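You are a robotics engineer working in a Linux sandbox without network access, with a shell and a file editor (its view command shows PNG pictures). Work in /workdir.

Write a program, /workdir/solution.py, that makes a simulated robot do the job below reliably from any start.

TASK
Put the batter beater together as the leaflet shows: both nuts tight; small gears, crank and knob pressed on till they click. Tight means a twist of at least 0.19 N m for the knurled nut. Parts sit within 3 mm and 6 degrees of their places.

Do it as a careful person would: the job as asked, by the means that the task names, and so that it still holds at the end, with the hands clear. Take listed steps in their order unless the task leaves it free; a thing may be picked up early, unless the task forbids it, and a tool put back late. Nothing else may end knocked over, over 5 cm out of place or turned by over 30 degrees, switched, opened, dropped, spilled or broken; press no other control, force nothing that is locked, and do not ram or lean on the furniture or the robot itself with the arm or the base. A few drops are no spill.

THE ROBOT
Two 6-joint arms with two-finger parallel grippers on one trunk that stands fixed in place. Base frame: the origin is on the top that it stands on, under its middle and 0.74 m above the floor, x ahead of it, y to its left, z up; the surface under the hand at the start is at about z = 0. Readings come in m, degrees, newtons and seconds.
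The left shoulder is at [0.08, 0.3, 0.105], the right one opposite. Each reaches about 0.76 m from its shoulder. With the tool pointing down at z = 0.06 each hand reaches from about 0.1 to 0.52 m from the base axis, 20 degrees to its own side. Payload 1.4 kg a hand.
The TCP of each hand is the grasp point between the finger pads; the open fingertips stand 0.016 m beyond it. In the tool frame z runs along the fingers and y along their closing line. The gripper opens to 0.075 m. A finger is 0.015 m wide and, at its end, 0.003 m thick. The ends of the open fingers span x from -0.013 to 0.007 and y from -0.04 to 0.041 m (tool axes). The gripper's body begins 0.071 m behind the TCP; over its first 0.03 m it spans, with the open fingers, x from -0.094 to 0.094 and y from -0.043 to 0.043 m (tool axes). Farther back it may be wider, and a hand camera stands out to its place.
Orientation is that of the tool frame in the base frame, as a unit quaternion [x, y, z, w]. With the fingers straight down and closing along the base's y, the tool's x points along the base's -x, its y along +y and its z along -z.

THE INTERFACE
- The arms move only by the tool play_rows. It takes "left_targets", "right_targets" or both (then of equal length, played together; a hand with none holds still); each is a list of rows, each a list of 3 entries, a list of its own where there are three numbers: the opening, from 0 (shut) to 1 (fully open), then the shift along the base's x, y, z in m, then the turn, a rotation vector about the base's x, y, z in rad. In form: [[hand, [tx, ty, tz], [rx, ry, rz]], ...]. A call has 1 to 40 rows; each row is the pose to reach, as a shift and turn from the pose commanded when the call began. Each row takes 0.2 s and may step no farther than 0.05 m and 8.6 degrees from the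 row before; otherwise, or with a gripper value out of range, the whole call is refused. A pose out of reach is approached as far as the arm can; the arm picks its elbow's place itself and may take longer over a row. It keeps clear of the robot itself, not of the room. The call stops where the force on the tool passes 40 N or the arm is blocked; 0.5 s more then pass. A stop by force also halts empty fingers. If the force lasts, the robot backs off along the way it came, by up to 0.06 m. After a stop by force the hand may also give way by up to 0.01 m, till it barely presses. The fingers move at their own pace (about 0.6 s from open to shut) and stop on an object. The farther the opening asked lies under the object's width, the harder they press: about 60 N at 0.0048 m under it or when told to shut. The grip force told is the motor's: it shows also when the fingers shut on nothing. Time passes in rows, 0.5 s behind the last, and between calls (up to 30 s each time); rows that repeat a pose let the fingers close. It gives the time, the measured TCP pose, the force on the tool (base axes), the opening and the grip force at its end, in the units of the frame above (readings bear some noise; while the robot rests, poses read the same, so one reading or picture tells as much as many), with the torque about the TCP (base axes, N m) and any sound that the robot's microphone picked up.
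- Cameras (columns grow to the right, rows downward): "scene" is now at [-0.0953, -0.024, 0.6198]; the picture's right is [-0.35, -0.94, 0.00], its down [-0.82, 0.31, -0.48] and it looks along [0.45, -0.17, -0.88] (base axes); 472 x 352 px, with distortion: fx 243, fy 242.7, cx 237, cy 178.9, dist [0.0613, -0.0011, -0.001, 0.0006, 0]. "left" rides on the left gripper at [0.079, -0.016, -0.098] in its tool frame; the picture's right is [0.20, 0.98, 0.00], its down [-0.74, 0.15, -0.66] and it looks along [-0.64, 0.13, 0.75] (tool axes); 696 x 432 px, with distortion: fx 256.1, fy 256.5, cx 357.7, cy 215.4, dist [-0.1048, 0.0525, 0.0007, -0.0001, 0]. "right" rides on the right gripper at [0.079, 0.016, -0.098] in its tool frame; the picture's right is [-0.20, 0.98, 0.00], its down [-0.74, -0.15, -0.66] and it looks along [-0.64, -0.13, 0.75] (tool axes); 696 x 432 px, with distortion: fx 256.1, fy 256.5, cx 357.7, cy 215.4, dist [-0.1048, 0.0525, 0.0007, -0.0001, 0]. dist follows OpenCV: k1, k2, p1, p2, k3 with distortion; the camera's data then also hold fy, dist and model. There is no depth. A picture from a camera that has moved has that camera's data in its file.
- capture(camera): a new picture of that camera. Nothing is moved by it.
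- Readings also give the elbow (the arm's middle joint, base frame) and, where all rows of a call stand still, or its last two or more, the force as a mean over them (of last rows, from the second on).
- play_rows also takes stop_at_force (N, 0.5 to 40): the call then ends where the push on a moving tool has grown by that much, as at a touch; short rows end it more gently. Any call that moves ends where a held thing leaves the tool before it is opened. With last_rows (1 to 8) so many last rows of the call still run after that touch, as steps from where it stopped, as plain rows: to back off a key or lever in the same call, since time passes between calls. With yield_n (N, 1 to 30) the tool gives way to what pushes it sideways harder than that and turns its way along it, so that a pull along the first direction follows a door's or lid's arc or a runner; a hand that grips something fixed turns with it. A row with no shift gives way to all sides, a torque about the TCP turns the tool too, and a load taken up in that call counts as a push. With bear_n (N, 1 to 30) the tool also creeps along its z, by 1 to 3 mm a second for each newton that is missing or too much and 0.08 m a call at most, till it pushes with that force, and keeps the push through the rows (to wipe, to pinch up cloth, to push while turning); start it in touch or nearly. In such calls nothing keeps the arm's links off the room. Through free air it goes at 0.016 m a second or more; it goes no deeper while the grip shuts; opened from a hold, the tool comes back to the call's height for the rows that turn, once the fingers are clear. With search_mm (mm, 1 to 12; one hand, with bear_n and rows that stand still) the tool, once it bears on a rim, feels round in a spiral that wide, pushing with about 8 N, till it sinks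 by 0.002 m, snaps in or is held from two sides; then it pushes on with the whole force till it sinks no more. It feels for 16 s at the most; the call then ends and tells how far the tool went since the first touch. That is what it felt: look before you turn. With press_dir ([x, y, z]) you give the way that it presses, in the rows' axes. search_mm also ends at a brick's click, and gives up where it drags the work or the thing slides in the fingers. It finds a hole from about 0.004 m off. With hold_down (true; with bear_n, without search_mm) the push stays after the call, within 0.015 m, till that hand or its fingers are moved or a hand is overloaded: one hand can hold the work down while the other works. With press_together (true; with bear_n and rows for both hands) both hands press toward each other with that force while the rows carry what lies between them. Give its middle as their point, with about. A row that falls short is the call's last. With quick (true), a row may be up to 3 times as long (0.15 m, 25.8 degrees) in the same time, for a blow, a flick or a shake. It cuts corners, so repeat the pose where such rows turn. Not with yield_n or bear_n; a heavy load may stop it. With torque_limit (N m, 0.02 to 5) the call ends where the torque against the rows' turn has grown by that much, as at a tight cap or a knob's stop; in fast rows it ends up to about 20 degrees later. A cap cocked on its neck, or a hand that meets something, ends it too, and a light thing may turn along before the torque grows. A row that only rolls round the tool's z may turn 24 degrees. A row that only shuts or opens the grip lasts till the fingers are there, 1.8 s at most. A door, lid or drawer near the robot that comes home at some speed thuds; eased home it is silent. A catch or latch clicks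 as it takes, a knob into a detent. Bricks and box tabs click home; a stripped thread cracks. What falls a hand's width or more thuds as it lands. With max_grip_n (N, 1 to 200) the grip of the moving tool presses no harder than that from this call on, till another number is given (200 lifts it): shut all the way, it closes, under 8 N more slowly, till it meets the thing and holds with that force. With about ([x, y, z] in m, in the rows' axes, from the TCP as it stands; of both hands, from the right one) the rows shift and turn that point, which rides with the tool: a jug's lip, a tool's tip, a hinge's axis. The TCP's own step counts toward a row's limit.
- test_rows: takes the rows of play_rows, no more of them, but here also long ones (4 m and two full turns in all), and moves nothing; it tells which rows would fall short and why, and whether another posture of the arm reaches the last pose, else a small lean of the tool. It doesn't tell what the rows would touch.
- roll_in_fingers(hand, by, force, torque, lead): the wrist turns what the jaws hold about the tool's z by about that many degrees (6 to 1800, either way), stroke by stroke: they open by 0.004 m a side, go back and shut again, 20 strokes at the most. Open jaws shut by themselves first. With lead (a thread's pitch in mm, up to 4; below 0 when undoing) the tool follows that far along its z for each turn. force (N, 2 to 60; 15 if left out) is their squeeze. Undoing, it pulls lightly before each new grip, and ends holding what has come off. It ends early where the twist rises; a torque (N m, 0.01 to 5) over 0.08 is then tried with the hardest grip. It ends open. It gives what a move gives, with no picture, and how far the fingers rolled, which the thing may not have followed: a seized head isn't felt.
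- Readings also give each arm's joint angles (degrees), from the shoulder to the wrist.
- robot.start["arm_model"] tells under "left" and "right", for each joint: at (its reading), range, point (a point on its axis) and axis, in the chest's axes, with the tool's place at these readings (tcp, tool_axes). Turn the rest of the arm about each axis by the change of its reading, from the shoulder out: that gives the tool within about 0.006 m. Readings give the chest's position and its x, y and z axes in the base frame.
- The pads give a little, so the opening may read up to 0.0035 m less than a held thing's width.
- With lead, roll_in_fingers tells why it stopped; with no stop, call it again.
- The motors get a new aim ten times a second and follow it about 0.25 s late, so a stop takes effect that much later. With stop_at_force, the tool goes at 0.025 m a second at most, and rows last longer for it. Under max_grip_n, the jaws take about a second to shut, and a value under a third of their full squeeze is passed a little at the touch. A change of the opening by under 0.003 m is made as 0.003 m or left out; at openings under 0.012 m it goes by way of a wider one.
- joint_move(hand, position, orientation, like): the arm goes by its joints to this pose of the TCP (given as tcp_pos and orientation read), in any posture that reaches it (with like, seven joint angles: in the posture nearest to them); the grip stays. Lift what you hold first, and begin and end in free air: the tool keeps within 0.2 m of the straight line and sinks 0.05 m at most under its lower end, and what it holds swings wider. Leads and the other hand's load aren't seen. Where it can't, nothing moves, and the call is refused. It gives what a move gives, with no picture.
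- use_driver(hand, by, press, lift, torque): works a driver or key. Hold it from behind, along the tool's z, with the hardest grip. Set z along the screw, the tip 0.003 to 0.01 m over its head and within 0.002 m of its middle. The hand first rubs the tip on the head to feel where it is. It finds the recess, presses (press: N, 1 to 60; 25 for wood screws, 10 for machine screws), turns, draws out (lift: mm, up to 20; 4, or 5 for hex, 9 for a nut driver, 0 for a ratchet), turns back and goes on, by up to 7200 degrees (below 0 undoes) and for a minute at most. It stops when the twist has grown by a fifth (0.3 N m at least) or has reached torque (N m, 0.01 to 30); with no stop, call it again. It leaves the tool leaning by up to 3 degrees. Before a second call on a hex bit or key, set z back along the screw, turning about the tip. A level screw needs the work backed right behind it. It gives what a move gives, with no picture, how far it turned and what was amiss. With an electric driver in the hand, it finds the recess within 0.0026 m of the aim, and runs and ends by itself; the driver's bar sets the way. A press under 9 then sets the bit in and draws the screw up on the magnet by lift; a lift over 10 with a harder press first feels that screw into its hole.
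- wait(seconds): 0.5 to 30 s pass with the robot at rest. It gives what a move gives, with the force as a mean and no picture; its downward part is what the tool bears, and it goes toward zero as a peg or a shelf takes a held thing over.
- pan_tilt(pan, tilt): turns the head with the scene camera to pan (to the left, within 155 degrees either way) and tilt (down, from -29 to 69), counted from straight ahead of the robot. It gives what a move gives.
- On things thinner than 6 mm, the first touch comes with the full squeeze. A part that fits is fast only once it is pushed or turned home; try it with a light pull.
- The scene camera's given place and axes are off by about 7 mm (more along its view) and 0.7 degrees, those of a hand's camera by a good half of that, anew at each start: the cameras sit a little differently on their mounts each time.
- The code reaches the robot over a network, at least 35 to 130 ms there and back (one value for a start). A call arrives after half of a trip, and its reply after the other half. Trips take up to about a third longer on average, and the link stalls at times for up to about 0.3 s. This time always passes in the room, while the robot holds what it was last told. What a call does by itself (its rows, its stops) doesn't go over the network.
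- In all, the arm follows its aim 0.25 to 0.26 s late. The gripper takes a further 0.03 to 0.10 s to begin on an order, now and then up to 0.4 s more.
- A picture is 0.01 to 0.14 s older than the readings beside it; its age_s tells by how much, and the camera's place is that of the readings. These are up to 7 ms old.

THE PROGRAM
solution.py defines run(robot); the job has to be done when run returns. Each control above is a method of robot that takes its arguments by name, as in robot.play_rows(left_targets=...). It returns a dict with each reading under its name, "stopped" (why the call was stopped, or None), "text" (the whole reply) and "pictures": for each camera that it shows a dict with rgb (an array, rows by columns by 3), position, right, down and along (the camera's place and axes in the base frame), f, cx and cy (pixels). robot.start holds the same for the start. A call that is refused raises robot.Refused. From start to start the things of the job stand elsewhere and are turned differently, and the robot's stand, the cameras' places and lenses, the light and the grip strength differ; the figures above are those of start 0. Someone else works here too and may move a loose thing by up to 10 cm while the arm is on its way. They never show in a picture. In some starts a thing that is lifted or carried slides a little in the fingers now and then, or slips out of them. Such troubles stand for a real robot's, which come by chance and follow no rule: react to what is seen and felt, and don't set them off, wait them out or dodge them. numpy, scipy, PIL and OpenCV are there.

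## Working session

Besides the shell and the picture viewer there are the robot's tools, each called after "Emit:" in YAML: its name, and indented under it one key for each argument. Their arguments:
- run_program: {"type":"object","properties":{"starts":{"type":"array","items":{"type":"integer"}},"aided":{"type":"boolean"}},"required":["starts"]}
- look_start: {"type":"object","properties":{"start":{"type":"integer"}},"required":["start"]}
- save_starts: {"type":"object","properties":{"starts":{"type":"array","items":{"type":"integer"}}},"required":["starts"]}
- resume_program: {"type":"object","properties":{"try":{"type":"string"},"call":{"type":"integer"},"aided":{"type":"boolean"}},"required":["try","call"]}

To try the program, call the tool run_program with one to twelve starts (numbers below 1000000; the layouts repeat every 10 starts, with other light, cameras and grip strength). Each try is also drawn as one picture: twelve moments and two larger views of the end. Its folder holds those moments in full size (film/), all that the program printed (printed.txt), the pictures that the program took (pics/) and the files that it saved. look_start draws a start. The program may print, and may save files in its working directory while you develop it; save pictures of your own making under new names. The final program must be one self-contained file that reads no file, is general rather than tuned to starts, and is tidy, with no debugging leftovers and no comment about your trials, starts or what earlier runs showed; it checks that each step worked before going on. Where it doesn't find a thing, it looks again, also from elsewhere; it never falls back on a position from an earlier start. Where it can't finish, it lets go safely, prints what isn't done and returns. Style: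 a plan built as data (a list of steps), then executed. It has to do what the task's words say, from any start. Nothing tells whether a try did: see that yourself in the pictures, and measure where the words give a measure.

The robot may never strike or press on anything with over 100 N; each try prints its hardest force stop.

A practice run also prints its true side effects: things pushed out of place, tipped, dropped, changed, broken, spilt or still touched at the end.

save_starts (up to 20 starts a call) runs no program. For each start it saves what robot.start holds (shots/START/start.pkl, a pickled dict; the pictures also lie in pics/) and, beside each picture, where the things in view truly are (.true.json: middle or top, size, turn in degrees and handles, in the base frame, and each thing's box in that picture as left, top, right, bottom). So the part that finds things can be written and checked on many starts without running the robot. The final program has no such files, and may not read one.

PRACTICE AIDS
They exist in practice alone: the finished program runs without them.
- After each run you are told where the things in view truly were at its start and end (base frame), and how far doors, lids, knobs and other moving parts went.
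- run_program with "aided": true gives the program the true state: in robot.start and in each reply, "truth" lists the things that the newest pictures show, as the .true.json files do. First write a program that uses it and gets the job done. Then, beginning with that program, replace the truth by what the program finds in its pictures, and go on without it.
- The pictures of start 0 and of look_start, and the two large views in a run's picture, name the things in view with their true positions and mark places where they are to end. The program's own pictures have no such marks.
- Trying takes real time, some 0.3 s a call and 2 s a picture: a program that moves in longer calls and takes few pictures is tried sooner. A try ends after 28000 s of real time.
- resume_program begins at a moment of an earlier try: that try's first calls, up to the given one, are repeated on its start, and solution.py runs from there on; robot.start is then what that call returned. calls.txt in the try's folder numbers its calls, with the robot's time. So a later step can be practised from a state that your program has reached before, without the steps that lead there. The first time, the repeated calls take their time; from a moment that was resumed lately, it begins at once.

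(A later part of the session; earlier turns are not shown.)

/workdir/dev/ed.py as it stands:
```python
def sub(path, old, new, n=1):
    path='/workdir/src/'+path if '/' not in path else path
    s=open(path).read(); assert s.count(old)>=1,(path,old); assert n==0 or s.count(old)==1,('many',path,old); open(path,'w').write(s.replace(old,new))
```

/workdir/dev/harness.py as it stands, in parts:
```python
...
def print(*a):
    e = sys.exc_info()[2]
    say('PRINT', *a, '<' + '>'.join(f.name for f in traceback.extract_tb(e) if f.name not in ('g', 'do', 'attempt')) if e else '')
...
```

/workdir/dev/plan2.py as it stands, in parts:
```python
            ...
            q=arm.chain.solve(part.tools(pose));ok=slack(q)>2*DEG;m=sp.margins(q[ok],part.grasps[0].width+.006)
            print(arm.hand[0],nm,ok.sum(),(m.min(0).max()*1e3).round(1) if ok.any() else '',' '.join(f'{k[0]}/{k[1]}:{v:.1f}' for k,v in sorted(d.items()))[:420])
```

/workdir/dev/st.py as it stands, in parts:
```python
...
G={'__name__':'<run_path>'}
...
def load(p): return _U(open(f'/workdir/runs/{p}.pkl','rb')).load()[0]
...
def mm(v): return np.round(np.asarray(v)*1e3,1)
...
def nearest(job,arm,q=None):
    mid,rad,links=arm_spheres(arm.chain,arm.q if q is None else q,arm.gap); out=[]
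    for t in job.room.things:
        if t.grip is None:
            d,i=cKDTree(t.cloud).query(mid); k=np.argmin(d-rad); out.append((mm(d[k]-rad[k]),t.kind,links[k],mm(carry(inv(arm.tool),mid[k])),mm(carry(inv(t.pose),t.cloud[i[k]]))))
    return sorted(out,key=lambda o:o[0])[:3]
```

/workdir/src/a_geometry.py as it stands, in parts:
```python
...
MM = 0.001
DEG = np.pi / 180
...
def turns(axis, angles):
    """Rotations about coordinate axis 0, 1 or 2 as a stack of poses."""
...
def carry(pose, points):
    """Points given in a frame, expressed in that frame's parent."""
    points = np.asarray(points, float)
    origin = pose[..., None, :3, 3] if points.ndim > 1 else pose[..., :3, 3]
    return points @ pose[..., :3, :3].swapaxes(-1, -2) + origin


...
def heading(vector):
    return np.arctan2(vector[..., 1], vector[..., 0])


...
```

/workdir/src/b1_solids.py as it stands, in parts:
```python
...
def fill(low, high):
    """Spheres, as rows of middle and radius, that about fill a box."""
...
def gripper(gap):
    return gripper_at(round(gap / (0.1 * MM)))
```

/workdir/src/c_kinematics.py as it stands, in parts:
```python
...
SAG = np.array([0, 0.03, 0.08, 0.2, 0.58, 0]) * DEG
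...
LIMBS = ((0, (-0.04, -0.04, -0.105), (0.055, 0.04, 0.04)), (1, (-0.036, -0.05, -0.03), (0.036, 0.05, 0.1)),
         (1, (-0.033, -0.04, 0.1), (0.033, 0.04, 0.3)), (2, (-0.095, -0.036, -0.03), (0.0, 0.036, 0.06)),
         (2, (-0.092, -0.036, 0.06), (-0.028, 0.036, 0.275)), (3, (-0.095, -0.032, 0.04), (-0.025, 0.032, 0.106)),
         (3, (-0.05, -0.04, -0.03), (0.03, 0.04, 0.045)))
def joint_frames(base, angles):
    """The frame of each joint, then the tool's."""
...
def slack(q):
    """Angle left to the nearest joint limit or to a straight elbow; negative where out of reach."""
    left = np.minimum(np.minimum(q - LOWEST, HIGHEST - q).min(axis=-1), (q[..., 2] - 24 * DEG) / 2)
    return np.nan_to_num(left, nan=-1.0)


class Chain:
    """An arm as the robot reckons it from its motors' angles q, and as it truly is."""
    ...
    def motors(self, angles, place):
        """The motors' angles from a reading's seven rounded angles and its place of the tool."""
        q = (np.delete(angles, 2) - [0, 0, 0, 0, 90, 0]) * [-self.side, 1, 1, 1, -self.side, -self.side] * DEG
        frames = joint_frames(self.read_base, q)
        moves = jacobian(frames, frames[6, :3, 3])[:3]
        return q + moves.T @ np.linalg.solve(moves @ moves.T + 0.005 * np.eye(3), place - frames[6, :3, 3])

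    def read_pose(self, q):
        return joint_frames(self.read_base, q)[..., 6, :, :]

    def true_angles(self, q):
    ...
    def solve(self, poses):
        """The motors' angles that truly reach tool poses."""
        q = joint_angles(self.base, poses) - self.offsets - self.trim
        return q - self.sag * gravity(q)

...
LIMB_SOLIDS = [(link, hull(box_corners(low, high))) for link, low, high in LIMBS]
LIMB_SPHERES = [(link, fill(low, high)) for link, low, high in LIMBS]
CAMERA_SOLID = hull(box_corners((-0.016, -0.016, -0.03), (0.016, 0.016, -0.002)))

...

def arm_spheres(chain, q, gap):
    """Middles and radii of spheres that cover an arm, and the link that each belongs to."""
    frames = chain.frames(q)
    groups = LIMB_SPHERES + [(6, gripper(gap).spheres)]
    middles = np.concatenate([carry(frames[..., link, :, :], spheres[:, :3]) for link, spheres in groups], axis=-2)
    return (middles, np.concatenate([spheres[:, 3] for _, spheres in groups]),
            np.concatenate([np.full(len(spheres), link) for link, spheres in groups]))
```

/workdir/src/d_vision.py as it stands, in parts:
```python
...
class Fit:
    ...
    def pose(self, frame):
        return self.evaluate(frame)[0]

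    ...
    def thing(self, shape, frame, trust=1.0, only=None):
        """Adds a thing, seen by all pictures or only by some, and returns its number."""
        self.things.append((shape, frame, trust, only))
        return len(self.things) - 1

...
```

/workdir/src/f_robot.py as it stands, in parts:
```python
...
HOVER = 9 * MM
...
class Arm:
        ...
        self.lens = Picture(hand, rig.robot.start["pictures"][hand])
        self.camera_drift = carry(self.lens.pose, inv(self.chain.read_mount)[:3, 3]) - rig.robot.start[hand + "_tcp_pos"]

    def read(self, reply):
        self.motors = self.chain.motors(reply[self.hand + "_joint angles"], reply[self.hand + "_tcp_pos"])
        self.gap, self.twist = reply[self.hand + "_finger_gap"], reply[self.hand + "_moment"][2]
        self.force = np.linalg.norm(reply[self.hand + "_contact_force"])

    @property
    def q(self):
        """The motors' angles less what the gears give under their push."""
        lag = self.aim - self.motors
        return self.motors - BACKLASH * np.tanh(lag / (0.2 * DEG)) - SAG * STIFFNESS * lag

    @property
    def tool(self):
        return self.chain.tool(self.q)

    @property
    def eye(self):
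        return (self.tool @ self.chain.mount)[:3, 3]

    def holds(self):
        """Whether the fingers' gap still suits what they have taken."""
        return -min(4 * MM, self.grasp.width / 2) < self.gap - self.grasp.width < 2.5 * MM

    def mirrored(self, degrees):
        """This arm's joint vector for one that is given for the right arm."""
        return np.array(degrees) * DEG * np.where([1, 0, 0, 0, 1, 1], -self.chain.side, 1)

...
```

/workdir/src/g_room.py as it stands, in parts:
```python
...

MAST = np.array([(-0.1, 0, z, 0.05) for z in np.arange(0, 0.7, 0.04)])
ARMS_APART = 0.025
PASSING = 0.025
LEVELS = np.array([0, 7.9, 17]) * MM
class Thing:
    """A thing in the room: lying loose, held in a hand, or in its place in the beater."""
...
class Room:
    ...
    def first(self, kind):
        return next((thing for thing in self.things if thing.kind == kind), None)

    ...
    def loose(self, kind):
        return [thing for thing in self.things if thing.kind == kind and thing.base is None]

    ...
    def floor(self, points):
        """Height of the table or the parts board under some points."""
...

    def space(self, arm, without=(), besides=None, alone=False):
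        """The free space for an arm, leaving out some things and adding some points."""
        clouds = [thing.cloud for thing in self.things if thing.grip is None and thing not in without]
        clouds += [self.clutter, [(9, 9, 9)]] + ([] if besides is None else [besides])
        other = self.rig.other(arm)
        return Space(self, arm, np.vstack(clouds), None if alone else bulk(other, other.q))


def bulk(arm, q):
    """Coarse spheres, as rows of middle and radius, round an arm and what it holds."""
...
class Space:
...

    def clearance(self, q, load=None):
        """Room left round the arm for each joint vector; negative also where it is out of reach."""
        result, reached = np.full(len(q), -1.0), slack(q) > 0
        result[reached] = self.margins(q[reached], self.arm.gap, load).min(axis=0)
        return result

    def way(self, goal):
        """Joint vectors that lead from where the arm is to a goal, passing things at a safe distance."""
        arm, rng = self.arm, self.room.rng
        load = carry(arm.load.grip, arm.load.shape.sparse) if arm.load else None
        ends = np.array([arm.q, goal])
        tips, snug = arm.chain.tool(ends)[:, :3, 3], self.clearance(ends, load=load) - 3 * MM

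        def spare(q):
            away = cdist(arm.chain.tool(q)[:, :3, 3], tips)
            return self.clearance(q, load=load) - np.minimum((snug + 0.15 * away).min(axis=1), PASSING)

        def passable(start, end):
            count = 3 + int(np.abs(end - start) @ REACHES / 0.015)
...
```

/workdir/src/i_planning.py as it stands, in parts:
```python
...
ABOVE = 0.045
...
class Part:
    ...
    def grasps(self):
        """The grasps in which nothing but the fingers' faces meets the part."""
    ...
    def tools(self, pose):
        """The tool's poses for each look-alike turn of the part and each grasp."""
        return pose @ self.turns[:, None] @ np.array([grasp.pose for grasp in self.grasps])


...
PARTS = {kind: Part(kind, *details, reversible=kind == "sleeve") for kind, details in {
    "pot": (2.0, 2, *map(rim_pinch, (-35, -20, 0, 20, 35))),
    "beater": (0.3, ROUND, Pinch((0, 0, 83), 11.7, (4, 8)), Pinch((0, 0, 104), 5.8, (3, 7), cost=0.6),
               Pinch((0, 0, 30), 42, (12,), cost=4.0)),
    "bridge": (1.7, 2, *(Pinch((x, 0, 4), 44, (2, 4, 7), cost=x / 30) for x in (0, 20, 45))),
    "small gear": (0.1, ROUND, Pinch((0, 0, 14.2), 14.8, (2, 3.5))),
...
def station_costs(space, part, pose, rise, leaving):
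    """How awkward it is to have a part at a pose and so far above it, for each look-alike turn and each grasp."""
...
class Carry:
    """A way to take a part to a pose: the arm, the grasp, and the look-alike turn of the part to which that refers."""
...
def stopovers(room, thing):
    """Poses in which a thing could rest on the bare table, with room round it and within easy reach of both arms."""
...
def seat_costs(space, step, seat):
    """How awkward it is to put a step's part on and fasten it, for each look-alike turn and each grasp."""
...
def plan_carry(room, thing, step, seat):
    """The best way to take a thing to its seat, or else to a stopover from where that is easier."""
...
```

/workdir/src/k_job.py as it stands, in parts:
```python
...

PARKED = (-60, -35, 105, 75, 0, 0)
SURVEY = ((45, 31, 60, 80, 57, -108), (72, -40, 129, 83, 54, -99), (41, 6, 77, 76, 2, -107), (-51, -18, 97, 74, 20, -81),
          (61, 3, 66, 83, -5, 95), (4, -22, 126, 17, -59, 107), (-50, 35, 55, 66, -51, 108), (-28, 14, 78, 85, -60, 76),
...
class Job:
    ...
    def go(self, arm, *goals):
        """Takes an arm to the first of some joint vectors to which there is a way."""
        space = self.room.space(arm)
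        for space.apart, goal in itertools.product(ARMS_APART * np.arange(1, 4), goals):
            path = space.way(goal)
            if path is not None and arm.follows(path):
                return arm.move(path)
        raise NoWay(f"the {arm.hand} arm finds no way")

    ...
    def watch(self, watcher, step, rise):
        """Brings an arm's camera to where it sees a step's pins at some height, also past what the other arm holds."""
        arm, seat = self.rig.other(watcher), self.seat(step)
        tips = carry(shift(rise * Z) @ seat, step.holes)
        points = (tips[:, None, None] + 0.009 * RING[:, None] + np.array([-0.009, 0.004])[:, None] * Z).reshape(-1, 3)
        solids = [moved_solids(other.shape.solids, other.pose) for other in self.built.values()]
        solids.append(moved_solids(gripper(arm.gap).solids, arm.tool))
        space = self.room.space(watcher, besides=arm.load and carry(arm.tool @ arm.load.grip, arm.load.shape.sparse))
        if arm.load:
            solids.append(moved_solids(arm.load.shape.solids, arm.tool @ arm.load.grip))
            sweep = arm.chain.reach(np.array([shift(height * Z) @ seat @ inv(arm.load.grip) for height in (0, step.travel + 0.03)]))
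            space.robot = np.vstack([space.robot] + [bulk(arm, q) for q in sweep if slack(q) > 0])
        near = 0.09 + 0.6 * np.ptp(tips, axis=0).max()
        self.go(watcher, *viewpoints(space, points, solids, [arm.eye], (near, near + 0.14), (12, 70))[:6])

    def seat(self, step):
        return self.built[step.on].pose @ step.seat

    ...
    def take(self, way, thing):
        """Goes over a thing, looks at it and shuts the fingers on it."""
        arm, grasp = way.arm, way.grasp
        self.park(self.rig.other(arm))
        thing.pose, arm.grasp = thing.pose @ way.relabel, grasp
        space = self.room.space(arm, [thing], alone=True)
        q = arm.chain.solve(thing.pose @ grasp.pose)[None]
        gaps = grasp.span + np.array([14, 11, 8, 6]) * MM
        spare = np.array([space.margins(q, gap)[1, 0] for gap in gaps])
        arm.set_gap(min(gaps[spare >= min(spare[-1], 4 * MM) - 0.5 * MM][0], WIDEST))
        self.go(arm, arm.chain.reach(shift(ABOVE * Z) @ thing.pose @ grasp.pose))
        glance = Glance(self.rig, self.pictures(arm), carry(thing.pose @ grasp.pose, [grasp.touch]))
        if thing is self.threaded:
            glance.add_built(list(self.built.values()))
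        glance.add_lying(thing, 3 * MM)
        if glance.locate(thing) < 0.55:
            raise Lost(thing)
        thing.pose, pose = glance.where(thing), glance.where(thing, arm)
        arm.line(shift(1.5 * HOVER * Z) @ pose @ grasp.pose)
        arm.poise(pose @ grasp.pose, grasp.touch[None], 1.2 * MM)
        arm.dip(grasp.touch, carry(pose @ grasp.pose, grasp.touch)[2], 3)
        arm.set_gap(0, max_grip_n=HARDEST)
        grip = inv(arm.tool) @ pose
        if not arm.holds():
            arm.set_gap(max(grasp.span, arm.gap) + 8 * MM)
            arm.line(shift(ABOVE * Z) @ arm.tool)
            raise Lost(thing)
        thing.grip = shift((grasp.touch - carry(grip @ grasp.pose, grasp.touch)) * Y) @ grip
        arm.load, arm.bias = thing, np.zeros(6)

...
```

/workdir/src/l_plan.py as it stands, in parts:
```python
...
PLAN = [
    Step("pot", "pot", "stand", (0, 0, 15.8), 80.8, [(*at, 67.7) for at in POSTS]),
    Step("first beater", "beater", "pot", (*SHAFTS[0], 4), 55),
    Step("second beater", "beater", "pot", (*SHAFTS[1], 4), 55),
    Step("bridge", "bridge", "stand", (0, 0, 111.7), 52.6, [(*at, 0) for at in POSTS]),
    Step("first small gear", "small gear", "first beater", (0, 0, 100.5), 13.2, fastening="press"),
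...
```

```bash
cd /workdir; cat > /tmp/e1.py <<'EOF'
from ed import sub
sub('c_kinematics.py','''LIMB_SPHERES = [(link, fill(low, high)) for link, low, high in LIMBS]
''','''LIMB_SPHERES = [(link, np.array(spheres) * MM) for link, spheres in enumerate((
    [(14, 0, 0, 50)],
    [(-12, 0, -8, 55), (2, 0, 42, 42), (0, 0, 80, 38), (0, 0, 115, 38), (0, 0, 150, 38), (0, 0, 185, 40), (-2, 0, 215, 46), (-3, 0, 261, 56)],
    [(-50, 35, 23, 50), (-50, -35, 23, 50), (-64, 0, 79, 42), (-60, 0, 120, 37), (-60, 0, 160, 37), (-56, 0, 202, 40), (-61, 0, 242, 48)],
    [(-69, 0, 52, 34), (-70, 0, 77, 36), (-40, 0, 25, 30), (-1, 0, 14, 47)]))]
''')
sub('c_kinematics.py','''def arm_spheres(chain, q, gap):
    """Middles and radii of spheres that cover an arm, and the link that each belongs to."""
    frames = chain.frames(q)
    groups = LIMB_SPHERES + [(6, gripper(gap).spheres)]
    middles = np.concatenate([carry(frames[..., link, :, :], spheres[:, :3]) for link, spheres in groups], axis=-2)
    return (middles, np.concatenate([spheres[:, 3] for _, spheres in groups]),
            np.concatenate([np.full(len(spheres), link) for link, spheres in groups]))
''','''def arm_spheres(frames, gap, load=None, coarse=False):
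    """Middles and radii of spheres that cover an arm and points that its hand carries, and the link of each."""
    hand = gripper(gap).spheres if load is None else np.vstack([gripper(gap).spheres, np.c_[load, np.zeros(len(load))]])
    groups = LIMB_SPHERES + [(6, hand[(hand[:, 3] > 13 * MM) | (np.arange(len(hand)) % 4 == 0)] if coarse else hand)]
    middles = np.concatenate([carry(frames[..., link, :, :], spheres[:, :3]) for link, spheres in groups], axis=-2)
    return (middles, np.concatenate([spheres[:, 3] for _, spheres in groups]),
            np.concatenate([np.full(len(spheres), link) for link, spheres in groups]))
''')
sub('c_kinematics.py','''    def read_pose(self, q):
        return joint_frames(self.read_base, q)[..., 6, :, :]
''','''    def read_frames(self, q):
        return joint_frames(self.read_base, q)

    def read_pose(self, q):
        return self.read_frames(q)[..., 6, :, :]
''')
sub('c_kinematics.py',"        frames = joint_frames(self.read_base, q)\n        moves","        frames = self.read_frames(q)\n        moves")
sub('g_room.py','''MAST = np.array([(-0.1, 0, z, 0.05) for z in np.arange(0, 0.7, 0.04)])
ARMS_APART = 0.025
''','''MAST = [(max(0.02 - 0.37 * z, -0.11), 0, z, 0.048 if z < 0.08 else 0.04) for z in np.arange(0.03, 0.7, 0.035)]
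FEET = [(0.066, side * y, 0.04, 0.038) for side in (1, -1) for y in (0.22, 0.26, 0.3, 0.34, 0.38)]
BODY = np.array(MAST + FEET)
PARKED = (-60, -35, 105, 75, 0, 0)
HANDS_APART = 0.015
''')
sub('k_job.py','PARKED = (-60, -35, 105, 75, 0, 0)\n','')
s=open('/workdir/src/g_room.py').read()
a=s.index('    def space(self, arm');b=s.index('    def clearance(self')
s=s[:a]+'''    def space(self, arm, without=(), parked=False):
        """The free space for an arm without some things, with the other arm where it is or parked."""
        clouds = [thing.cloud for thing in self.things if thing.grip is None and thing not in without]
        other = self.rig.other(arm)
        return Space(self, arm, np.vstack(clouds + [self.clutter, [(9, 9, 9)]]), other.mirrored(PARKED) if parked else other.q)


def room_between(ours, theirs):
    """For each posture: the least distance from the spheres round an arm to some others, each as middles and radii."""
    distances = cdist(ours[0].reshape(-1, 3), theirs[0]) - theirs[1]
    return (distances.min(axis=1).reshape(len(ours[0]), -1) - ours[1]).min(axis=1)


class Space:
    """Tells how far an arm stays from everything else, and finds it a way.

    The robot refuses to come near itself by its own reckoning of where its arms are, so that counts beside the truth.
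    """

    def __init__(self, room, arm, cloud, other):
        self.room, self.arm, self.tree, self.extra = room, arm, cKDTree(cloud), 0
        self.other = {True: np.zeros((0, 4)), False: BODY}
        self.keep_from(other)

    def keep_from(self, q):
        """Takes up the room that the other arm needs at a joint vector."""
        other = self.room.rig.other(self.arm)
        for truly, frames in ((True, other.chain.frames(q)), (False, other.chain.read_frames(q))):
            middles, radii, links = arm_spheres(frames, other.gap, other.carried, True)
            self.other[truly] = np.vstack([self.other[truly], np.c_[middles, radii + truly * (links == 6) * HANDS_APART]])

    def margins(self, q, gap, load=None):
        """For each joint vector, the room left above the floor and the room left to all else.

        A load is given as points in the tool's frame.
        """
        if not len(q):
            return np.zeros((2, 0))
        frames, wide = self.arm.chain.frames(q), []
        for truly, others in self.other.items():
            middles, radii, links = arm_spheres(frames if truly else self.arm.chain.read_frames(q), gap, load, True)
            far = links > (0 if truly else 1)
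            wide.append(room_between((middles[:, far], radii[far]), (others[:, :3], others[:, 3] + self.extra)))
        hand, trunk = links == 6, links < 2
        folded = np.linalg.norm(middles[:, hand, None] - middles[:, None, trunk], axis=-1) - radii[hand, None] - radii[trunk]
        middles, radii, links = arm_spheres(frames, gap, load)
        nearest = np.minimum(self.tree.query(middles[:, links > 0], distance_upper_bound=0.075)[0],
                             self.room.far_side - middles[:, links > 0, 0]) - radii[links > 0]
        low = middles[:, links > 1, 2] - np.maximum(self.room.floor(middles[:, links > 1]), self.room.unseen) - radii[links > 1]
        return np.minimum([low.min(axis=1), np.min([*wide, folded.min(axis=(1, 2)), nearest.min(axis=1)], axis=0)], 0.035)

'''+s[b:]
open('/workdir/src/g_room.py','w').write(s)
sub('g_room.py',"        load = carry(arm.load.grip, arm.load.shape.sparse) if arm.load else None\n        ends = np.array([arm.q, goal])","        load, ends = arm.carried, np.array([arm.q, goal])")
sub('f_robot.py','''    def holds(self):''','''    @property
    def carried(self):
        """Points on what the hand holds, in the tool's frame."""
        return self.load and carry(self.load.grip, self.load.shape.sparse)

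    def holds(self):''')
sub('i_planning.py','alone=True','parked=True',0);sub('k_job.py','alone=True','parked=True',0)
sub('k_job.py',"for space.apart, goal in itertools.product(ARMS_APART * np.arange(1, 4), goals):","for space.extra, goal in itertools.product((0, 0.015, 0.035), goals):")
sub('k_job.py',"space = self.room.space(watcher, besides=arm.load and carry(arm.tool @ arm.load.grip, arm.load.shape.sparse))","space = self.room.space(watcher)")
sub('k_job.py',"            space.robot = np.vstack([space.robot] + [bulk(arm, q) for q in sweep if slack(q) > 0])\n","            for q in sweep[slack(sweep) > 0]:\n                space.keep_from(q)\n")
EOF
dev/py /tmp/e1.py; sed -i 's/arm_spheres(arm.chain,arm.q if q is None else q,arm.gap)/arm_spheres(arm.chain.frames(arm.q if q is None else q),arm.gap)/' dev/st.py
cat > dev/rule5.py <<'EOF'
from rule import *
job=load('024_start10/s0058');room=job.room;room.things=[];room.clutter=np.zeros((0,3));room.unseen=-1;room.far_side=9;room.floor=lambda p:-np.ones(p.shape[:-1])
for h,a in job.rig.arms.items():a.chain=Chain(h);a.chain.sag=0*SAG
G['HANDS_APART']=0
def m(h,qa,qb,g):
    a=job.rig.arms[h];o=job.rig.other(a);o.gap=g
    return Space(room,a,np.array([(9,9,9.)]),qb).margins(qa[None],g)[1,0]
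for w in (' arm','body'):
    e=np.array([m(h,a,b,g) for ww,h,a,b,p,n,g in B if ww==w]);print(w,mm(np.percentile(e,[0,1,10,25,50,75,90,97,99,100])))
    I=np.array([joint_frames(Chain(h).read_base,a)[6,2,3]<.08 for ww,h,a,b,p,n,g in B if ww==w]);print(' low',I.sum(),mm(np.percentile(e[I],[0,1,10,25,50,75,90,97,99,100])))
EOF
dev/py dev/rule5.py
```

```text
 arm [-43.2 -31.9 -19.1  -9.2  -2.7   1.8   6.4  14.4  19.4  29.5]
 low 410 [-43.2 -34.7 -19.4  -9.   -3.2   1.9   6.6  13.2  17.8  23.7]
body [-55.5 -42.6 -16.5  -9.6  -4.2  -0.    3.5   8.4  14.6  23.9]
 low 732 [-55.  -39.7 -15.4  -8.8  -3.3   0.5   3.6   7.1   9.2  23.9]
```

```bash
cd /workdir; cat > /tmp/e1.py <<'EOF'
from ed import sub
sub('g_room.py',"cKDTree(cloud), 0\n","cKDTree(cloud), 5 * MM\n")
sub('g_room.py',"(others[:, :3], others[:, 3] + self.extra)))","(others[:, :3], others[:, 3])))")
sub('g_room.py',"""        folded = np.linalg.norm(middles[:, hand, None] - middles[:, None, trunk], axis=-1) - radii[hand, None] - radii[trunk]
""","""        folded = np.linalg.norm(middles[:, hand, None] - middles[:, None, trunk], axis=-1) - radii[hand, None] - radii[trunk]
        wide = np.min([*wide, folded.min(axis=(1, 2))], axis=0) - self.extra
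""")
sub('g_room.py',"np.min([*wide, folded.min(axis=(1, 2)), nearest.min(axis=1)], axis=0)]","np.minimum(wide, nearest.min(axis=1))]")
sub('k_job.py',"itertools.product((0, 0.015, 0.035), goals)","itertools.product((space.extra, 0.02, 0.04), goals)")
EOF
dev/py /tmp/e1.py; cat > dev/plan3.py <<'EOF'
from st import *
def scene(n):
    job=load(f'024_start1{n}/s0058')
    for a in job.arms:a.aim=a.motors=a.mirrored(G['PARKED'])
    return job
if __name__=='__main__':
  for n in sys.argv[1:]:
    n,_,want=n.partition(':');job=scene(n);room=job.room;job.built['stand']=room.first('stand');out=[];t0=time.time()
    for step in PLAN:
        things=room.loose(step.kind);seat=job.seat(step);o=step.kind[:3]
        if not things: out.append(o+' MISSING');job.built[step.name]=Thing(step.kind,seat);continue
        th=things[0]
        if want and not step.kind.startswith(tuple(want.split(','))):things=[]
        for k in range(3 if things else 0):
            w,th=min(((plan_carry(room,t,step,seat),t) for t in things),key=lambda o:o[0].cost);things=[th]
            o+=f" {w.arm.hand[0]}{w.cost:.1f}p{w.grasp.pitch/DEG:.0f}w{w.grasp.width*1e3:.0f}"
            if w.last: break
            th.pose=w.end;o+='>'
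        th.pose=seat;th.base=1;job.built[step.name]=th
        if things:out.append(o)
    print(n,f'{time.time()-t0:.0f}s',' | '.join(out),flush=True)
EOF
(dev/py dev/plan3.py 0 1 2 3 4 > /tmp/a.txt 2>&1 & dev/py dev/plan3.py 5 6 7 8 9 > /tmp/b.txt 2>&1; wait); cat /tmp/a.txt /tmp/b.txt
```

```text
0 37s pot l0.4p30w2 | bea r0.2p20w12 | bea r0.3p30w12 | bri l1.0p40w44 | sma r1.1p10w15 | sma r1.2p10w15 | dri r0.7p10w18 | sle r1.2p20w15 | sle r1.5p20w15 | cov l1.1p40w50 | nut r2.6p20w24 | nut r3.6p10w24 | cra r4.1p0w11> l3.0p60w6 | kno r4.9p90w18
1 28s pot l0.5p20w2 | bea r0.2p20w12 | bea r0.2p30w12 | bri l1.0p30w44 | sma r1.2p10w15 | sma r1.1p10w15 | dri r0.7p20w18 | sle l1.2p30w15 | sle r1.1p30w15 | cov l1.0p30w50 | nut r2.8p30w24 | nut r2.5p20w24 | cra r4.6p80w6 | kno r2.9p-50w25
2 51s pot l0.2p30w2 | bea r0.2p20w12 | bea r0.2p30w12 | bri r1.2p40w44 | sma r1.2p10w15 | sma r1.5p20w15 | dri r0.7p20w18 | sle r1.0p20w15 | sle r1.6p20w15 | cov l0.9p30w50 | nut r2.4p20w24 | nut r5.5p-30w24> l2.8p30w24 | cra r6.2p50w6> r2.2p-20w21 | kno r2.7p70w25
3 36s pot l1.1p20w2 | bea r0.1p20w12 | bea r0.2p20w12 | bri r1.8p50w44 | sma r1.1p10w15 | sma r1.3p10w15 | dri r0.8p20w18 | sle r0.9p20w15 | sle l4.7p50w15 | cov l1.6p-30w50 | nut r2.3p20w24 | nut r4.0p30w24 | cra r4.0p90w6 | kno r1.8p60w25
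4 39s pot l0.3p20w2 | bea l0.2p30w12 | bea r0.3p40w12 | bri l1.7p10w44 | sma r1.8p20w15 | sma linfp-50w15 | dri r0.9p30w18 | sle r1.2p30w15 | sle r2.0p40w15 | cov l0.9p20w50 | nut l2.2p20w24 | nut l4.4p40w24 | cra r4.7p0w11> l3.1p60w6 | kno r2.3p60w25
5 48s pot r0.9p40w2 | bea r0.2p20w12 | bea r5.8p140w42> l0.8p60w12 | bri r2.2p20w44 | sma r1.3p10w15 | sma r1.3p10w15 | dri r0.8p20w18 | sle r1.1p20w15 | sle r1.6p20w15 | cov l2.5p50w50 | nut r3.9p20w24 | nut r3.3p20w24 | cra linfp-140w21 | kno r3.0p-60w25
6 57s pot r0.3p30w2 | bea r0.2p30w12 | bea r4.1p130w12> l0.9p60w12 | bri l0.9p30w44 | sma r1.1p10w15 | sma r1.1p10w15 | dri r0.6p20w18 | sle r1.2p20w15 | sle r3.1p80w15 | cov l1.0p30w50 | nut r2.6p30w24 | nut r3.2p10w24 | cra l4.0p60w6 | kno r2.7p-40w25
7 38s pot l0.9p20w2 | bea r0.3p40w12 | bea r0.3p30w12 | bri l1.3p30w44 | sma l1.2p10w15 | sma r1.7p30w15 | dri l0.7p20w18 | sle l1.2p30w15 | sle r1.6p20w15 | cov l1.8p-20w50 | nut l2.7p20w24 | nut l3.0p30w24 | cra l4.4p0w11> r3.2p90w6 | kno r2.1p50w25
8 27s pot l0.9p30w2 | bea l0.2p30w12 | bea l0.3p20w12 | bri l3.4p20w44 | sma l1.8p30w15 | sma r2.4p50w15 | dri l0.8p20w18 | sle l1.3p20w15 | sle l1.7p-40w15 | cov l3.2p-30w50 | nut l3.7p20w24 | nut r4.1p40w24 | cra r4.8p90w6 | kno l4.7p-60w18
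9 42s pot l0.5p20w2 | bea l0.1p20w12 | bea l0.2p30w12 | bri l1.2p20w44 | sma l1.1p10w15 | sma l2.6p40w15 | dri l0.7p10w18 | sle r1.2p30w15 | sle l1.7p30w15 | cov l1.2p-20w50 | nut l2.6p20w24 | nut l4.9p40w24 | cra linfp-140w21 | kno r3.0p-60w25
```

```bash
cd /workdir; cat > dev/plan4.py <<'EOF'
from plan3 import *
import cv2
def upto(n,name):
    job=scene(n);room=job.room;job.built['stand']=room.first('stand')
    for step in PLAN:
        if step.name==name:return job,step
        th=room.loose(step.kind)[0];th.pose=job.seat(step);th.base=1;job.built[step.name]=th
def topview(job,name='a'):
    im=np.full((700,1400,3),255,np.uint8);px=lambda p:(int(700-p[1]*1000),int(700-p[0]*1000))
    for p in job.room.clutter:cv2.circle(im,px(p),2,(0,0,255) if p[2]>.03 else (150,150,255),-1)
    for t in job.room.things:
        for p in t.cloud:cv2.circle(im,px(p),1,(220,220,220) if t.kind=='board' else (0,0,0),-1)
    for t in job.room.things:cv2.putText(im,t.kind,px(t.middle),0,.5,(255,0,0))
    for s in BODY:cv2.circle(im,px(s),int(s[3]*1000),(0,160,0))
    return im
if __name__=='__main__':
  ims=[]
  for arg in sys.argv[1:]:
    n,name=arg.split(':');job,step=upto(n,name);room=job.room;part=PARTS[step.kind];ims.append(cv2.resize(topview(job),None,fx=.7,fy=.7,interpolation=cv2.INTER_AREA))
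    for th in room.loose(step.kind):
      print('==',arg,mm(th.middle),th.pose[:3,2],th.pose[:3,0])
      for arm in job.arms:
        sp=room.space(arm,[th],parked=True)
        for nm,pose,rs in(('pick',th.pose,ABOVE),('seat',job.seat(step),step.travel+HOVER)):
            c=station_costs(sp,part,pose,rs,nm=='seat').min(0);d={}
            for g,v in zip(part.grasps,c):
                if np.isfinite(v):k=(round(g.width*1e3),round(g.pitch/DEG));d[k]=min(d.get(k,99),v)
            T=part.tools(pose);q=arm.chain.solve(T);ok=(slack(q)>1.5*DEG)&(abs(T[...,2,1])<.55);m=sp.margins(q[ok],part.grasps[0].width+.006)
            print(arm.hand[0],nm,ok.sum(),mm(m[:,m.min(0).argmax()]) if ok.any() else '',' '.join(f'{k[0]}/{k[1]}:{v:.1f}' for k,v in sorted(d.items()))[:330])
  cv2.imwrite('v/a.jpg',np.vstack(ims))
EOF
dev/py dev/plan4.py '4:second small gear' 5:crank 9:crank
```

```text
== 4:second small gear [660.7 371.3  16.9] [ 0.75 -0.6  -0.29] [0.64 0.76 0.1 ]
l pick 0  
l seat 236 [35.   8.1] 15/-50:0.8 15/-40:0.8 15/-30:0.8 15/-20:0.9 15/-10:1.1 15/0:0.9 15/10:0.5 15/20:0.4 15/30:0.4 15/40:0.4 15/50:0.5
r pick 0  
r seat 70 [35.   7.9] 15/-50:2.0 15/-40:1.7 15/-30:1.3 15/-20:1.3 15/20:0.6 15/30:0.4 15/40:0.4 15/50:0.4
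== 5:crank [508.5 -56.3   8.7] [ 0.77 -0.64 -0.  ] [ 0.64  0.77 -0.04]
l pick 0  
l seat 15 [35.  14.5] 6/20:1.2 6/30:0.1 6/40:0.0 6/50:0.0 6/60:0.0 6/70:0.0 6/80:0.1 6/90:0.1 6/100:0.2
r pick 4 [ 2.9 35. ] 11/-140:0.4 11/20:0.4 11/30:0.3 11/40:0.4
r seat 79 [35.  17.1] 6/-70:1.8 6/-60:1.3 6/-50:1.1 6/-40:1.1 6/-30:1.2 6/10:2.2 6/20:0.7 6/30:0.4 6/40:0.3 6/50:0.4 6/60:0.6 6/70:1.0 14/-40:2.3 14/-30:1.0 14/-20:1.2 14/10:1.3 14/20:0.8 14/30:0.7 14/40:0.8 14/50:0.9 14/60:1.0 14/70:1.2 14/80:2.5 21/-40:1.1 21/-30:1.3 21/10:1.3 21/20:0.9 21/30:0.8 21/40:0.9 21/50:1.0 21/60:1.1 21/70:1.4 21/80:4.1
== 9:crank [ 148.  -111.3    8.6] [ 0.49  0.87 -0.03] [-0.87  0.48 -0.07]
l pick 25 [ 3.9 35. ] 6/-70:1.3 6/-60:2.0 11/-10:0.8 11/0:0.2 11/10:0.3
l seat 56 [35.  14.5] 6/10:2.2 6/20:0.5 6/30:0.2 6/40:0.2 6/50:0.2 6/60:0.3 6/70:0.4 6/80:0.6 6/90:0.7 14/10:1.2 14/20:0.7 14/30:0.6 14/40:0.7 21/-40:1.0 21/-30:1.0 21/-20:1.1 21/-10:1.3 21/10:1.4 21/20:0.9 21/30:0.8 21/40:0.9 21/50:1.0 21/60:1.2 21/70:1.4 21/80:4.1
r pick 22 [ 4. 35.] 6/60:3.5 6/70:1.2 6/80:0.6 6/90:0.4 6/100:0.6 11/-140:1.0 11/-20:3.5 11/-10:0.2 11/0:0.2 11/10:0.2 11/20:0.4 11/30:0.6 11/40:1.0
r seat 41 [35.  14.1] 6/40:0.3 6/50:0.2 6/60:0.3 6/70:0.3 6/80:0.4 6/90:0.5 6/100:1.0 14/40:0.7 14/50:0.7 14/60:0.8 14/70:0.8 14/80:1.2 21/40:1.0 21/50:0.9 21/60:1.0 21/70:1.2 21/80:3.6
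```

View /workdir/v/a.jpg

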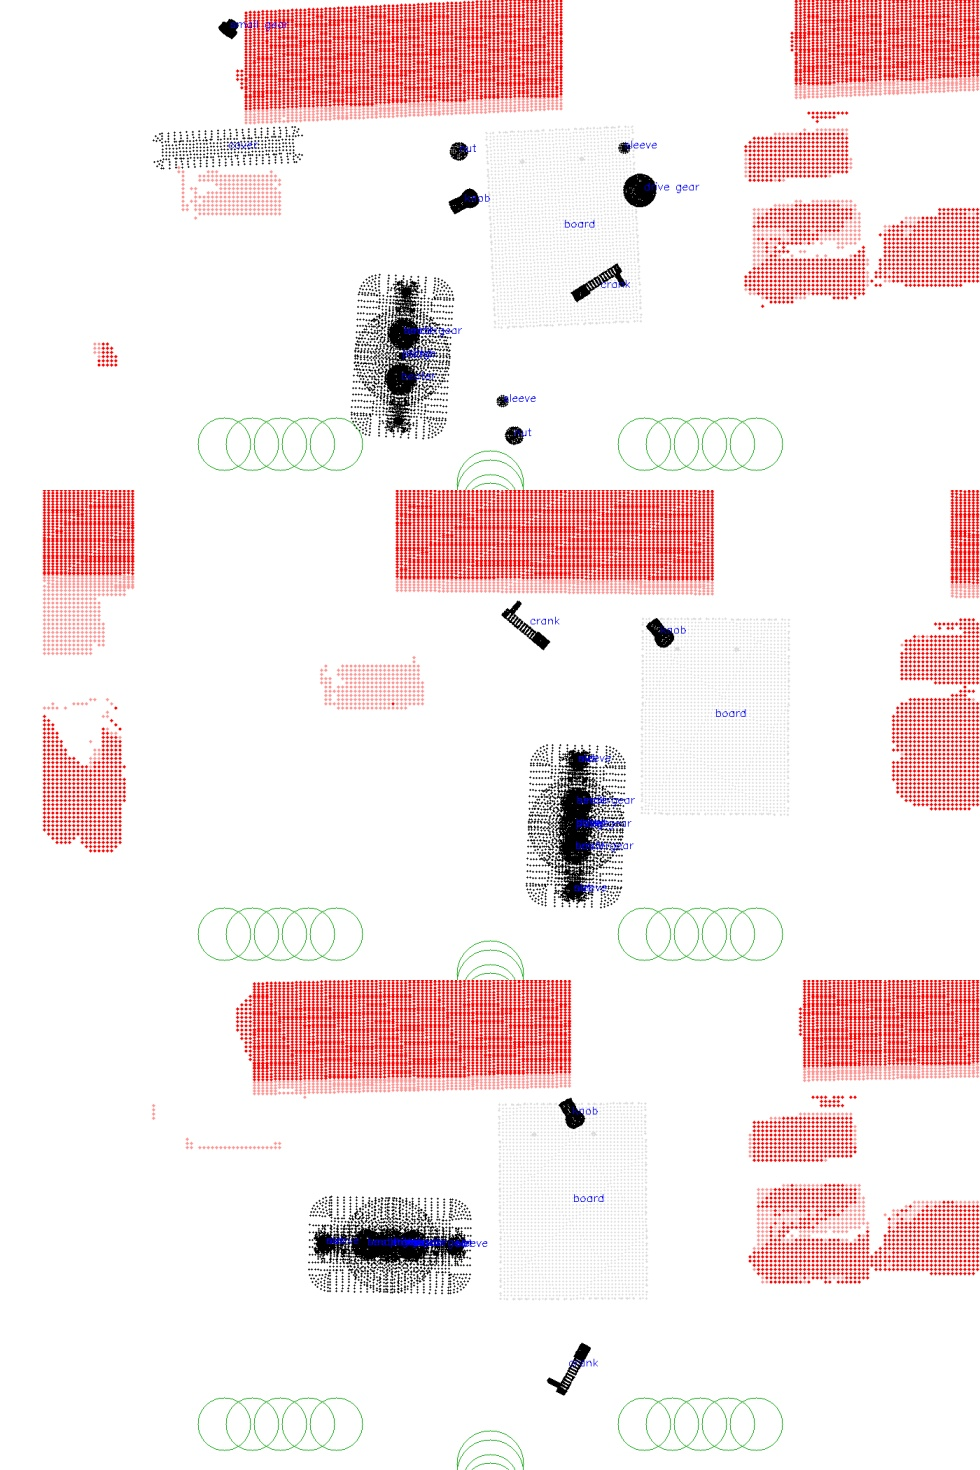

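```bash
cd /workdir; cat > /tmp/t.py <<'EOF'
from plan4 import *
for n in '59':
    job,step=upto(n,'crank');room=job.room;part=PARTS['crank'];th=room.loose('crank')[0];arms=job.arms
    sp={a:room.space(a,[th],parked=True) for a in arms}
    picks={a:station_costs(sp[a],part,th.pose,ABOVE,False) for a in arms}
    seats={(a,f):seat_costs(sp[a],step,job.seat(step)@turns(2,f*np.pi)) for a in arms for f in (0,1)}
    print(n,'direct',[round(Carry(a,part,picks[a],0,c).cost,1) for (a,f),c in seats.items()])
    for pose in stopovers(room,th):
        st={a:station_costs(sp[a],part,pose,ABOVE,False) for a in arms}
        x=[round(Carry(a,part,picks[a],pose,st[a]).cost,1) for a in arms];y=[round(Carry(a,part,st[a],0,c).cost,1) for (a,f),c in seats.items()]
        if min(x)<99 or min(y)<99:print(mm(carry(pose,part.shape.middle)),pose[2,:3].round(1),int(heading(pose[:3,0])/DEG),*x,'|',*y)
EOF
dev/py /tmp/t.py
```

```text
5 direct [np.float64(inf), np.float64(inf), np.float64(inf), np.float64(inf)]
[225.   30.   14.9] [0. 0. 1.] 0 inf inf | inf 2.2 2.6 2.0
[225.   30.   14.9] [0. 0. 1.] 51 inf inf | inf 2.2 3.9 2.6
[225.   30.   14.9] [0. 0. 1.] 102 inf inf | inf 2.3 3.4 4.4
[225.   30.   14.9] [0. 0. 1.] 154 inf inf | 2.2 inf 2.1 2.2
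[225.   30.   14.9] [0. 0. 1.] -154 inf inf | 2.1 inf 1.9 3.9
[225.   30.   14.9] [0. 0. 1.] -102 inf inf | 2.2 inf 4.0 2.6
[225.   30.   14.9] [0. 0. 1.] -51 inf inf | inf 2.5 2.4 3.3
[225.   30.   10.6] [0. 1. 0.] 0 inf 0.6 | inf 4.0 inf inf
[225.   30.   10.6] [0. 1. 0.] 51 inf inf | inf 3.1 4.3 inf
[225.   30.   10.6] [0. 1. 0.] 102 inf inf | inf 3.1 inf inf
[225.   30.   10.6] [0. 1. 0.] 154 inf 0.8 | inf 2.9 inf inf
[225.   30.   10.6] [0. 1. 0.] -154 inf inf | inf inf 6.1 inf
[225.   30.   10.6] [0. 1. 0.] -102 inf inf | inf 3.6 4.3 inf
[225.   30.   10.6] [0. 1. 0.] -51 inf inf | inf 6.8 inf inf
[225.   30.   10.6] [ 0. -1.  0.] 0 inf inf | inf inf inf 5.7
[225.   30.   10.6] [ 0. -1.  0.] 51 inf inf | inf inf inf 4.0
[225.   30.   10.6] [ 0. -1.  0.] 102 inf inf | 3.0 inf inf 3.2
[225.   30.   10.6] [ 0. -1.  0.] 154 inf inf | 4.0 inf inf inf
[225.   30.   10.6] [ 0. -1.  0.] -154 inf inf | 6.4 inf inf inf
[225.   30.   10.6] [ 0. -1.  0.] -102 inf inf | 3.6 inf inf 3.8
[225.   30.   10.6] [ 0. -1.  0.] -51 inf inf | 2.9 inf inf 5.1
[135.   30.   14.9] [0. 0. 1.] 0 inf inf | inf 2.2 2.2 inf
[135.   30.   14.9] [0. 0. 1.] 51 inf inf | inf 2.2 5.4 2.0
[135.   30.   14.9] [0. 0. 1.] 102 inf inf | 2.7 inf 5.7 3.3
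[135.   30.   14.9] [0. 0. 1.] 154 inf inf | 2.1 inf 2.3 3.0
[135.   30.   14.9] [0. 0. 1.] -154 inf inf | 2.1 inf 2.3 3.9
[135.   30.   14.9] [0. 0. 1.] -102 inf inf | inf inf 2.0 inf
[135.   30.   14.9] [0. 0. 1.] -51 inf inf | 4.9 2.4 2.1 2.7
[135.   30.   10.6] [0. 1. 0.] 0 inf inf | inf 3.9 inf inf
[135.   30.   10.6] [0. 1. 0.] 51 inf inf | inf 3.2 6.7 inf
[135.   30.   10.6] [0. 1. 0.] 102 inf inf | inf 2.8 5.4 inf
[135.   30.   10.6] [0. 1. 0.] 154 inf inf | inf 3.5 inf inf
[135.   30.   10.6] [0. 1. 0.] -102 inf inf | inf 6.0 inf inf
[135.   30.   10.6] [0. 1. 0.] -51 inf inf | inf 3.9 4.9 inf
[135.   30.   10.6] [ 0. -1.  0.] 0 inf inf | inf inf inf 4.9
[135.   30.   10.6] [ 0. -1.  0.] 51 inf inf | inf inf inf 4.5
[135.   30.   10.6] [ 0. -1.  0.] 102 inf inf | 4.1 inf inf inf
[135.   30.   10.6] [ 0. -1.  0.] 154 inf inf | 4.0 inf inf 3.9
[135.   30.   10.6] [ 0. -1.  0.] -154 inf inf | 3.9 inf inf inf
[135.   30.   10.6] [ 0. -1.  0.] -102 inf inf | inf inf inf 7.9
[135.   30.   10.6] [ 0. -1.  0.] -51 inf inf | 2.9 inf inf 4.5
[315.   15.   14.9] [0. 0. 1.] 0 inf inf | inf 2.4 inf 1.9
[315.   15.   14.9] [0. 0. 1.] 51 inf inf | inf 2.2 3.9 3.1
[315.   15.   14.9] [0. 0. 1.] 102 inf inf | inf 2.3 3.4 inf
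[315.   15.   14.9] [0. 0. 1.] 154 inf inf | 2.3 inf 2.0 2.3
[315.   15.   14.9] [0. 0. 1.] -154 inf inf | 2.1 inf 2.1 3.9
[315.   15.   14.9] [0. 0. 1.] -102 inf inf | 2.2 inf 2.3 2.7
[315.   15.   14.9] [0. 0. 1.] -51 inf inf | inf 3.0 2.0 2.3
[315.   15.   10.6] [0. 1. 0.] 0 inf 0.6 | inf 3.4 inf inf
[315.   15.   10.6] [0. 1. 0.] 51 inf inf | inf 3.3 4.7 inf
[315.   15.   10.6] [0. 1. 0.] 102 inf inf | inf 3.2 inf inf
[315.   15.   10.6] [0. 1. 0.] 154 inf 1.0 | inf 3.0 inf inf
[315.   15.   10.6] [0. 1. 0.] -154 inf inf | inf inf 6.0 inf
[315.   15.   10.6] [0. 1. 0.] -102 inf inf | inf inf 4.2 inf
[315.   15.   10.6] [0. 1. 0.] -51 inf 1.1 | inf 4.2 inf inf
[315.   15.   10.6] [ 0. -1.  0.] 51 inf inf | inf inf inf 3.7
[315.   15.   10.6] [ 0. -1.  0.] 102 inf inf | 3.3 inf inf 3.0
[315.   15.   10.6] [ 0. -1.  0.] 154 inf inf | 4.0 inf inf inf
[315.   15.   10.6] [ 0. -1.  0.] -154 inf inf | 4.1 inf inf inf
[315.   15.   10.6] [ 0. -1.  0.] -102 inf inf | 3.5 inf inf 4.6
[315.   15.   10.6] [ 0. -1.  0.] -51 inf inf | 3.4 inf inf inf
9 direct [np.float64(inf), np.float64(inf), np.float64(inf), np.float64(3.6)]
[180.   30.   14.9] [0. 0. 1.] 0 inf inf | 2.8 2.2 2.9 inf
[180.   30.   14.9] [0. 0. 1.] 51 inf inf | 2.2 2.0 inf 3.1
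[180.   30.   14.9] [0. 0. 1.] 102 inf inf | 2.3 1.9 inf 3.2
[180.   30.   14.9] [0. 0. 1.] 154 inf inf | 2.3 1.9 3.6 inf
[180.   30.   14.9] [0. 0. 1.] -154 inf inf | 2.1 2.1 inf inf
[180.   30.   14.9] [0. 0. 1.] -102 inf inf | 2.2 2.2 3.1 inf
[180.   30.   14.9] [0. 0. 1.] -51 inf inf | 1.9 2.2 2.8 inf
[180.   30.   10.6] [0. 1. 0.] 0 0.8 0.4 | inf 3.5 inf inf
[180.   30.   10.6] [0. 1. 0.] 51 0.3 0.3 | inf 4.0 inf 4.2
[180.   30.   10.6] [0. 1. 0.] 102 0.3 0.3 | inf inf inf 4.9
[180.   30.   10.6] [0. 1. 0.] 154 0.3 0.4 | inf 4.2 inf 3.4
[180.   30.   10.6] [0. 1. 0.] -154 0.4 0.5 | inf inf inf 3.4
[180.   30.   10.6] [0. 1. 0.] -102 inf 0.4 | inf 5.2 inf 3.4
[180.   30.   10.6] [0. 1. 0.] -51 3.9 0.4 | inf 3.2 inf inf
[180.   30.   10.6] [ 0. -1.  0.] 0 inf inf | inf inf 4.5 inf
[180.   30.   10.6] [ 0. -1.  0.] 51 inf inf | inf inf 3.6 inf
[180.   30.   10.6] [ 0. -1.  0.] 102 inf inf | 3.5 inf 3.9 inf
[180.   30.   10.6] [ 0. -1.  0.] 154 inf inf | 3.4 inf inf inf
[180.   30.   10.6] [ 0. -1.  0.] -154 inf inf | 3.5 inf inf inf
[180.   30.   10.6] [ 0. -1.  0.] -102 inf inf | 3.4 inf 3.6 inf
[180.   30.   10.6] [ 0. -1.  0.] -51 inf inf | 8.1 inf 4.5 inf
[180.  120.   14.9] [0. 0. 1.] 0 inf inf | 2.0 2.6 2.9 inf
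[180.  120.   14.9] [0. 0. 1.] 51 inf inf | 2.2 2.9 inf inf
[180.  120.   14.9] [0. 0. 1.] 102 inf inf | 2.1 1.9 inf 3.1
[180.  120.   14.9] [0. 0. 1.] 154 inf inf | 2.3 4.3 inf inf
[180.  120.   14.9] [0. 0. 1.] -154 inf inf | 2.7 2.1 3.2 inf
[180.  120.   14.9] [0. 0. 1.] -102 inf inf | 2.0 2.1 3.1 inf
[180.  120.   14.9] [0. 0. 1.] -51 inf inf | 2.5 2.2 3.5 inf
[180.  120.   10.6] [0. 1. 0.] 0 1.8 0.7 | inf 3.4 inf inf
[180.  120.   10.6] [0. 1. 0.] 51 0.4 0.5 | inf inf inf inf
[180.  120.   10.6] [0. 1. 0.] 102 0.3 0.4 | inf inf inf 6.3
[180.  120.   10.6] [0. 1. 0.] 154 0.6 0.8 | inf 3.5 inf 4.9
[180.  120.   10.6] [0. 1. 0.] -154 1.4 1.4 | inf inf inf 3.8
[180.  120.   10.6] [0. 1. 0.] -102 2.3 0.5 | inf 3.7 inf 3.5
[180.  120.   10.6] [0. 1. 0.] -51 3.8 0.8 | inf 3.1 inf inf
[180.  120.   10.6] [ 0. -1.  0.] 0 inf inf | inf inf 6.4 inf
[180.  120.   10.6] [ 0. -1.  0.] 51 inf inf | inf inf 6.4 inf
[180.  120.   10.6] [ 0. -1.  0.] 102 inf inf | 3.4 inf 4.4 inf
[180.  120.   10.6] [ 0. -1.  0.] 154 inf inf | 3.3 inf inf inf
[180.  120.   10.6] [ 0. -1.  0.] -154 inf inf | 3.3 inf inf inf
[180.  120.   10.6] [ 0. -1.  0.] -102 inf inf | inf inf 4.9 inf
[180.  210.   14.9] [0. 0. 1.] 0 inf inf | 5.0 2.1 inf inf
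[180.  210.   14.9] [0. 0. 1.] 51 inf inf | 2.1 2.1 inf 3.1
[180.  210.   14.9] [0. 0. 1.] 102 inf inf | 2.3 2.3 inf 3.3
[180.  210.   14.9] [0. 0. 1.] 154 inf inf | 3.3 2.7 inf inf
[180.  210.   14.9] [0. 0. 1.] -154 inf inf | inf 2.3 inf inf
[180.  210.   14.9] [0. 0. 1.] -102 inf inf | 2.1 2.1 3.1 inf
[180.  210.   14.9] [0. 0. 1.] -51 inf inf | 2.4 inf 2.8 inf
[180.  210.   10.6] [0. 1. 0.] 0 inf inf | inf 6.5 inf inf
[180.  210.   10.6] [0. 1. 0.] 51 0.4 0.9 | inf inf inf inf
[180.  210.   10.6] [0. 1. 0.] 102 1.5 0.8 | inf inf inf inf
[180.  210.   10.6] [0. 1. 0.] 154 5.2 inf | inf 2.9 inf inf
[180.  210.   10.6] [0. 1. 0.] -154 0.5 2.9 | inf inf inf inf
[180.  210.   10.6] [0. 1. 0.] -102 0.5 2.2 | inf inf inf inf
[180.  210.   10.6] [0. 1. 0.] -51 3.7 inf | inf 3.0 inf inf
[180.  210.   10.6] [ 0. -1.  0.] 0 inf inf | 2.8 inf inf inf
[180.  210.   10.6] [ 0. -1.  0.] 154 inf inf | 3.2 inf inf inf
[180.  210.   10.6] [ 0. -1.  0.] -154 inf inf | 3.3 inf inf inf
```

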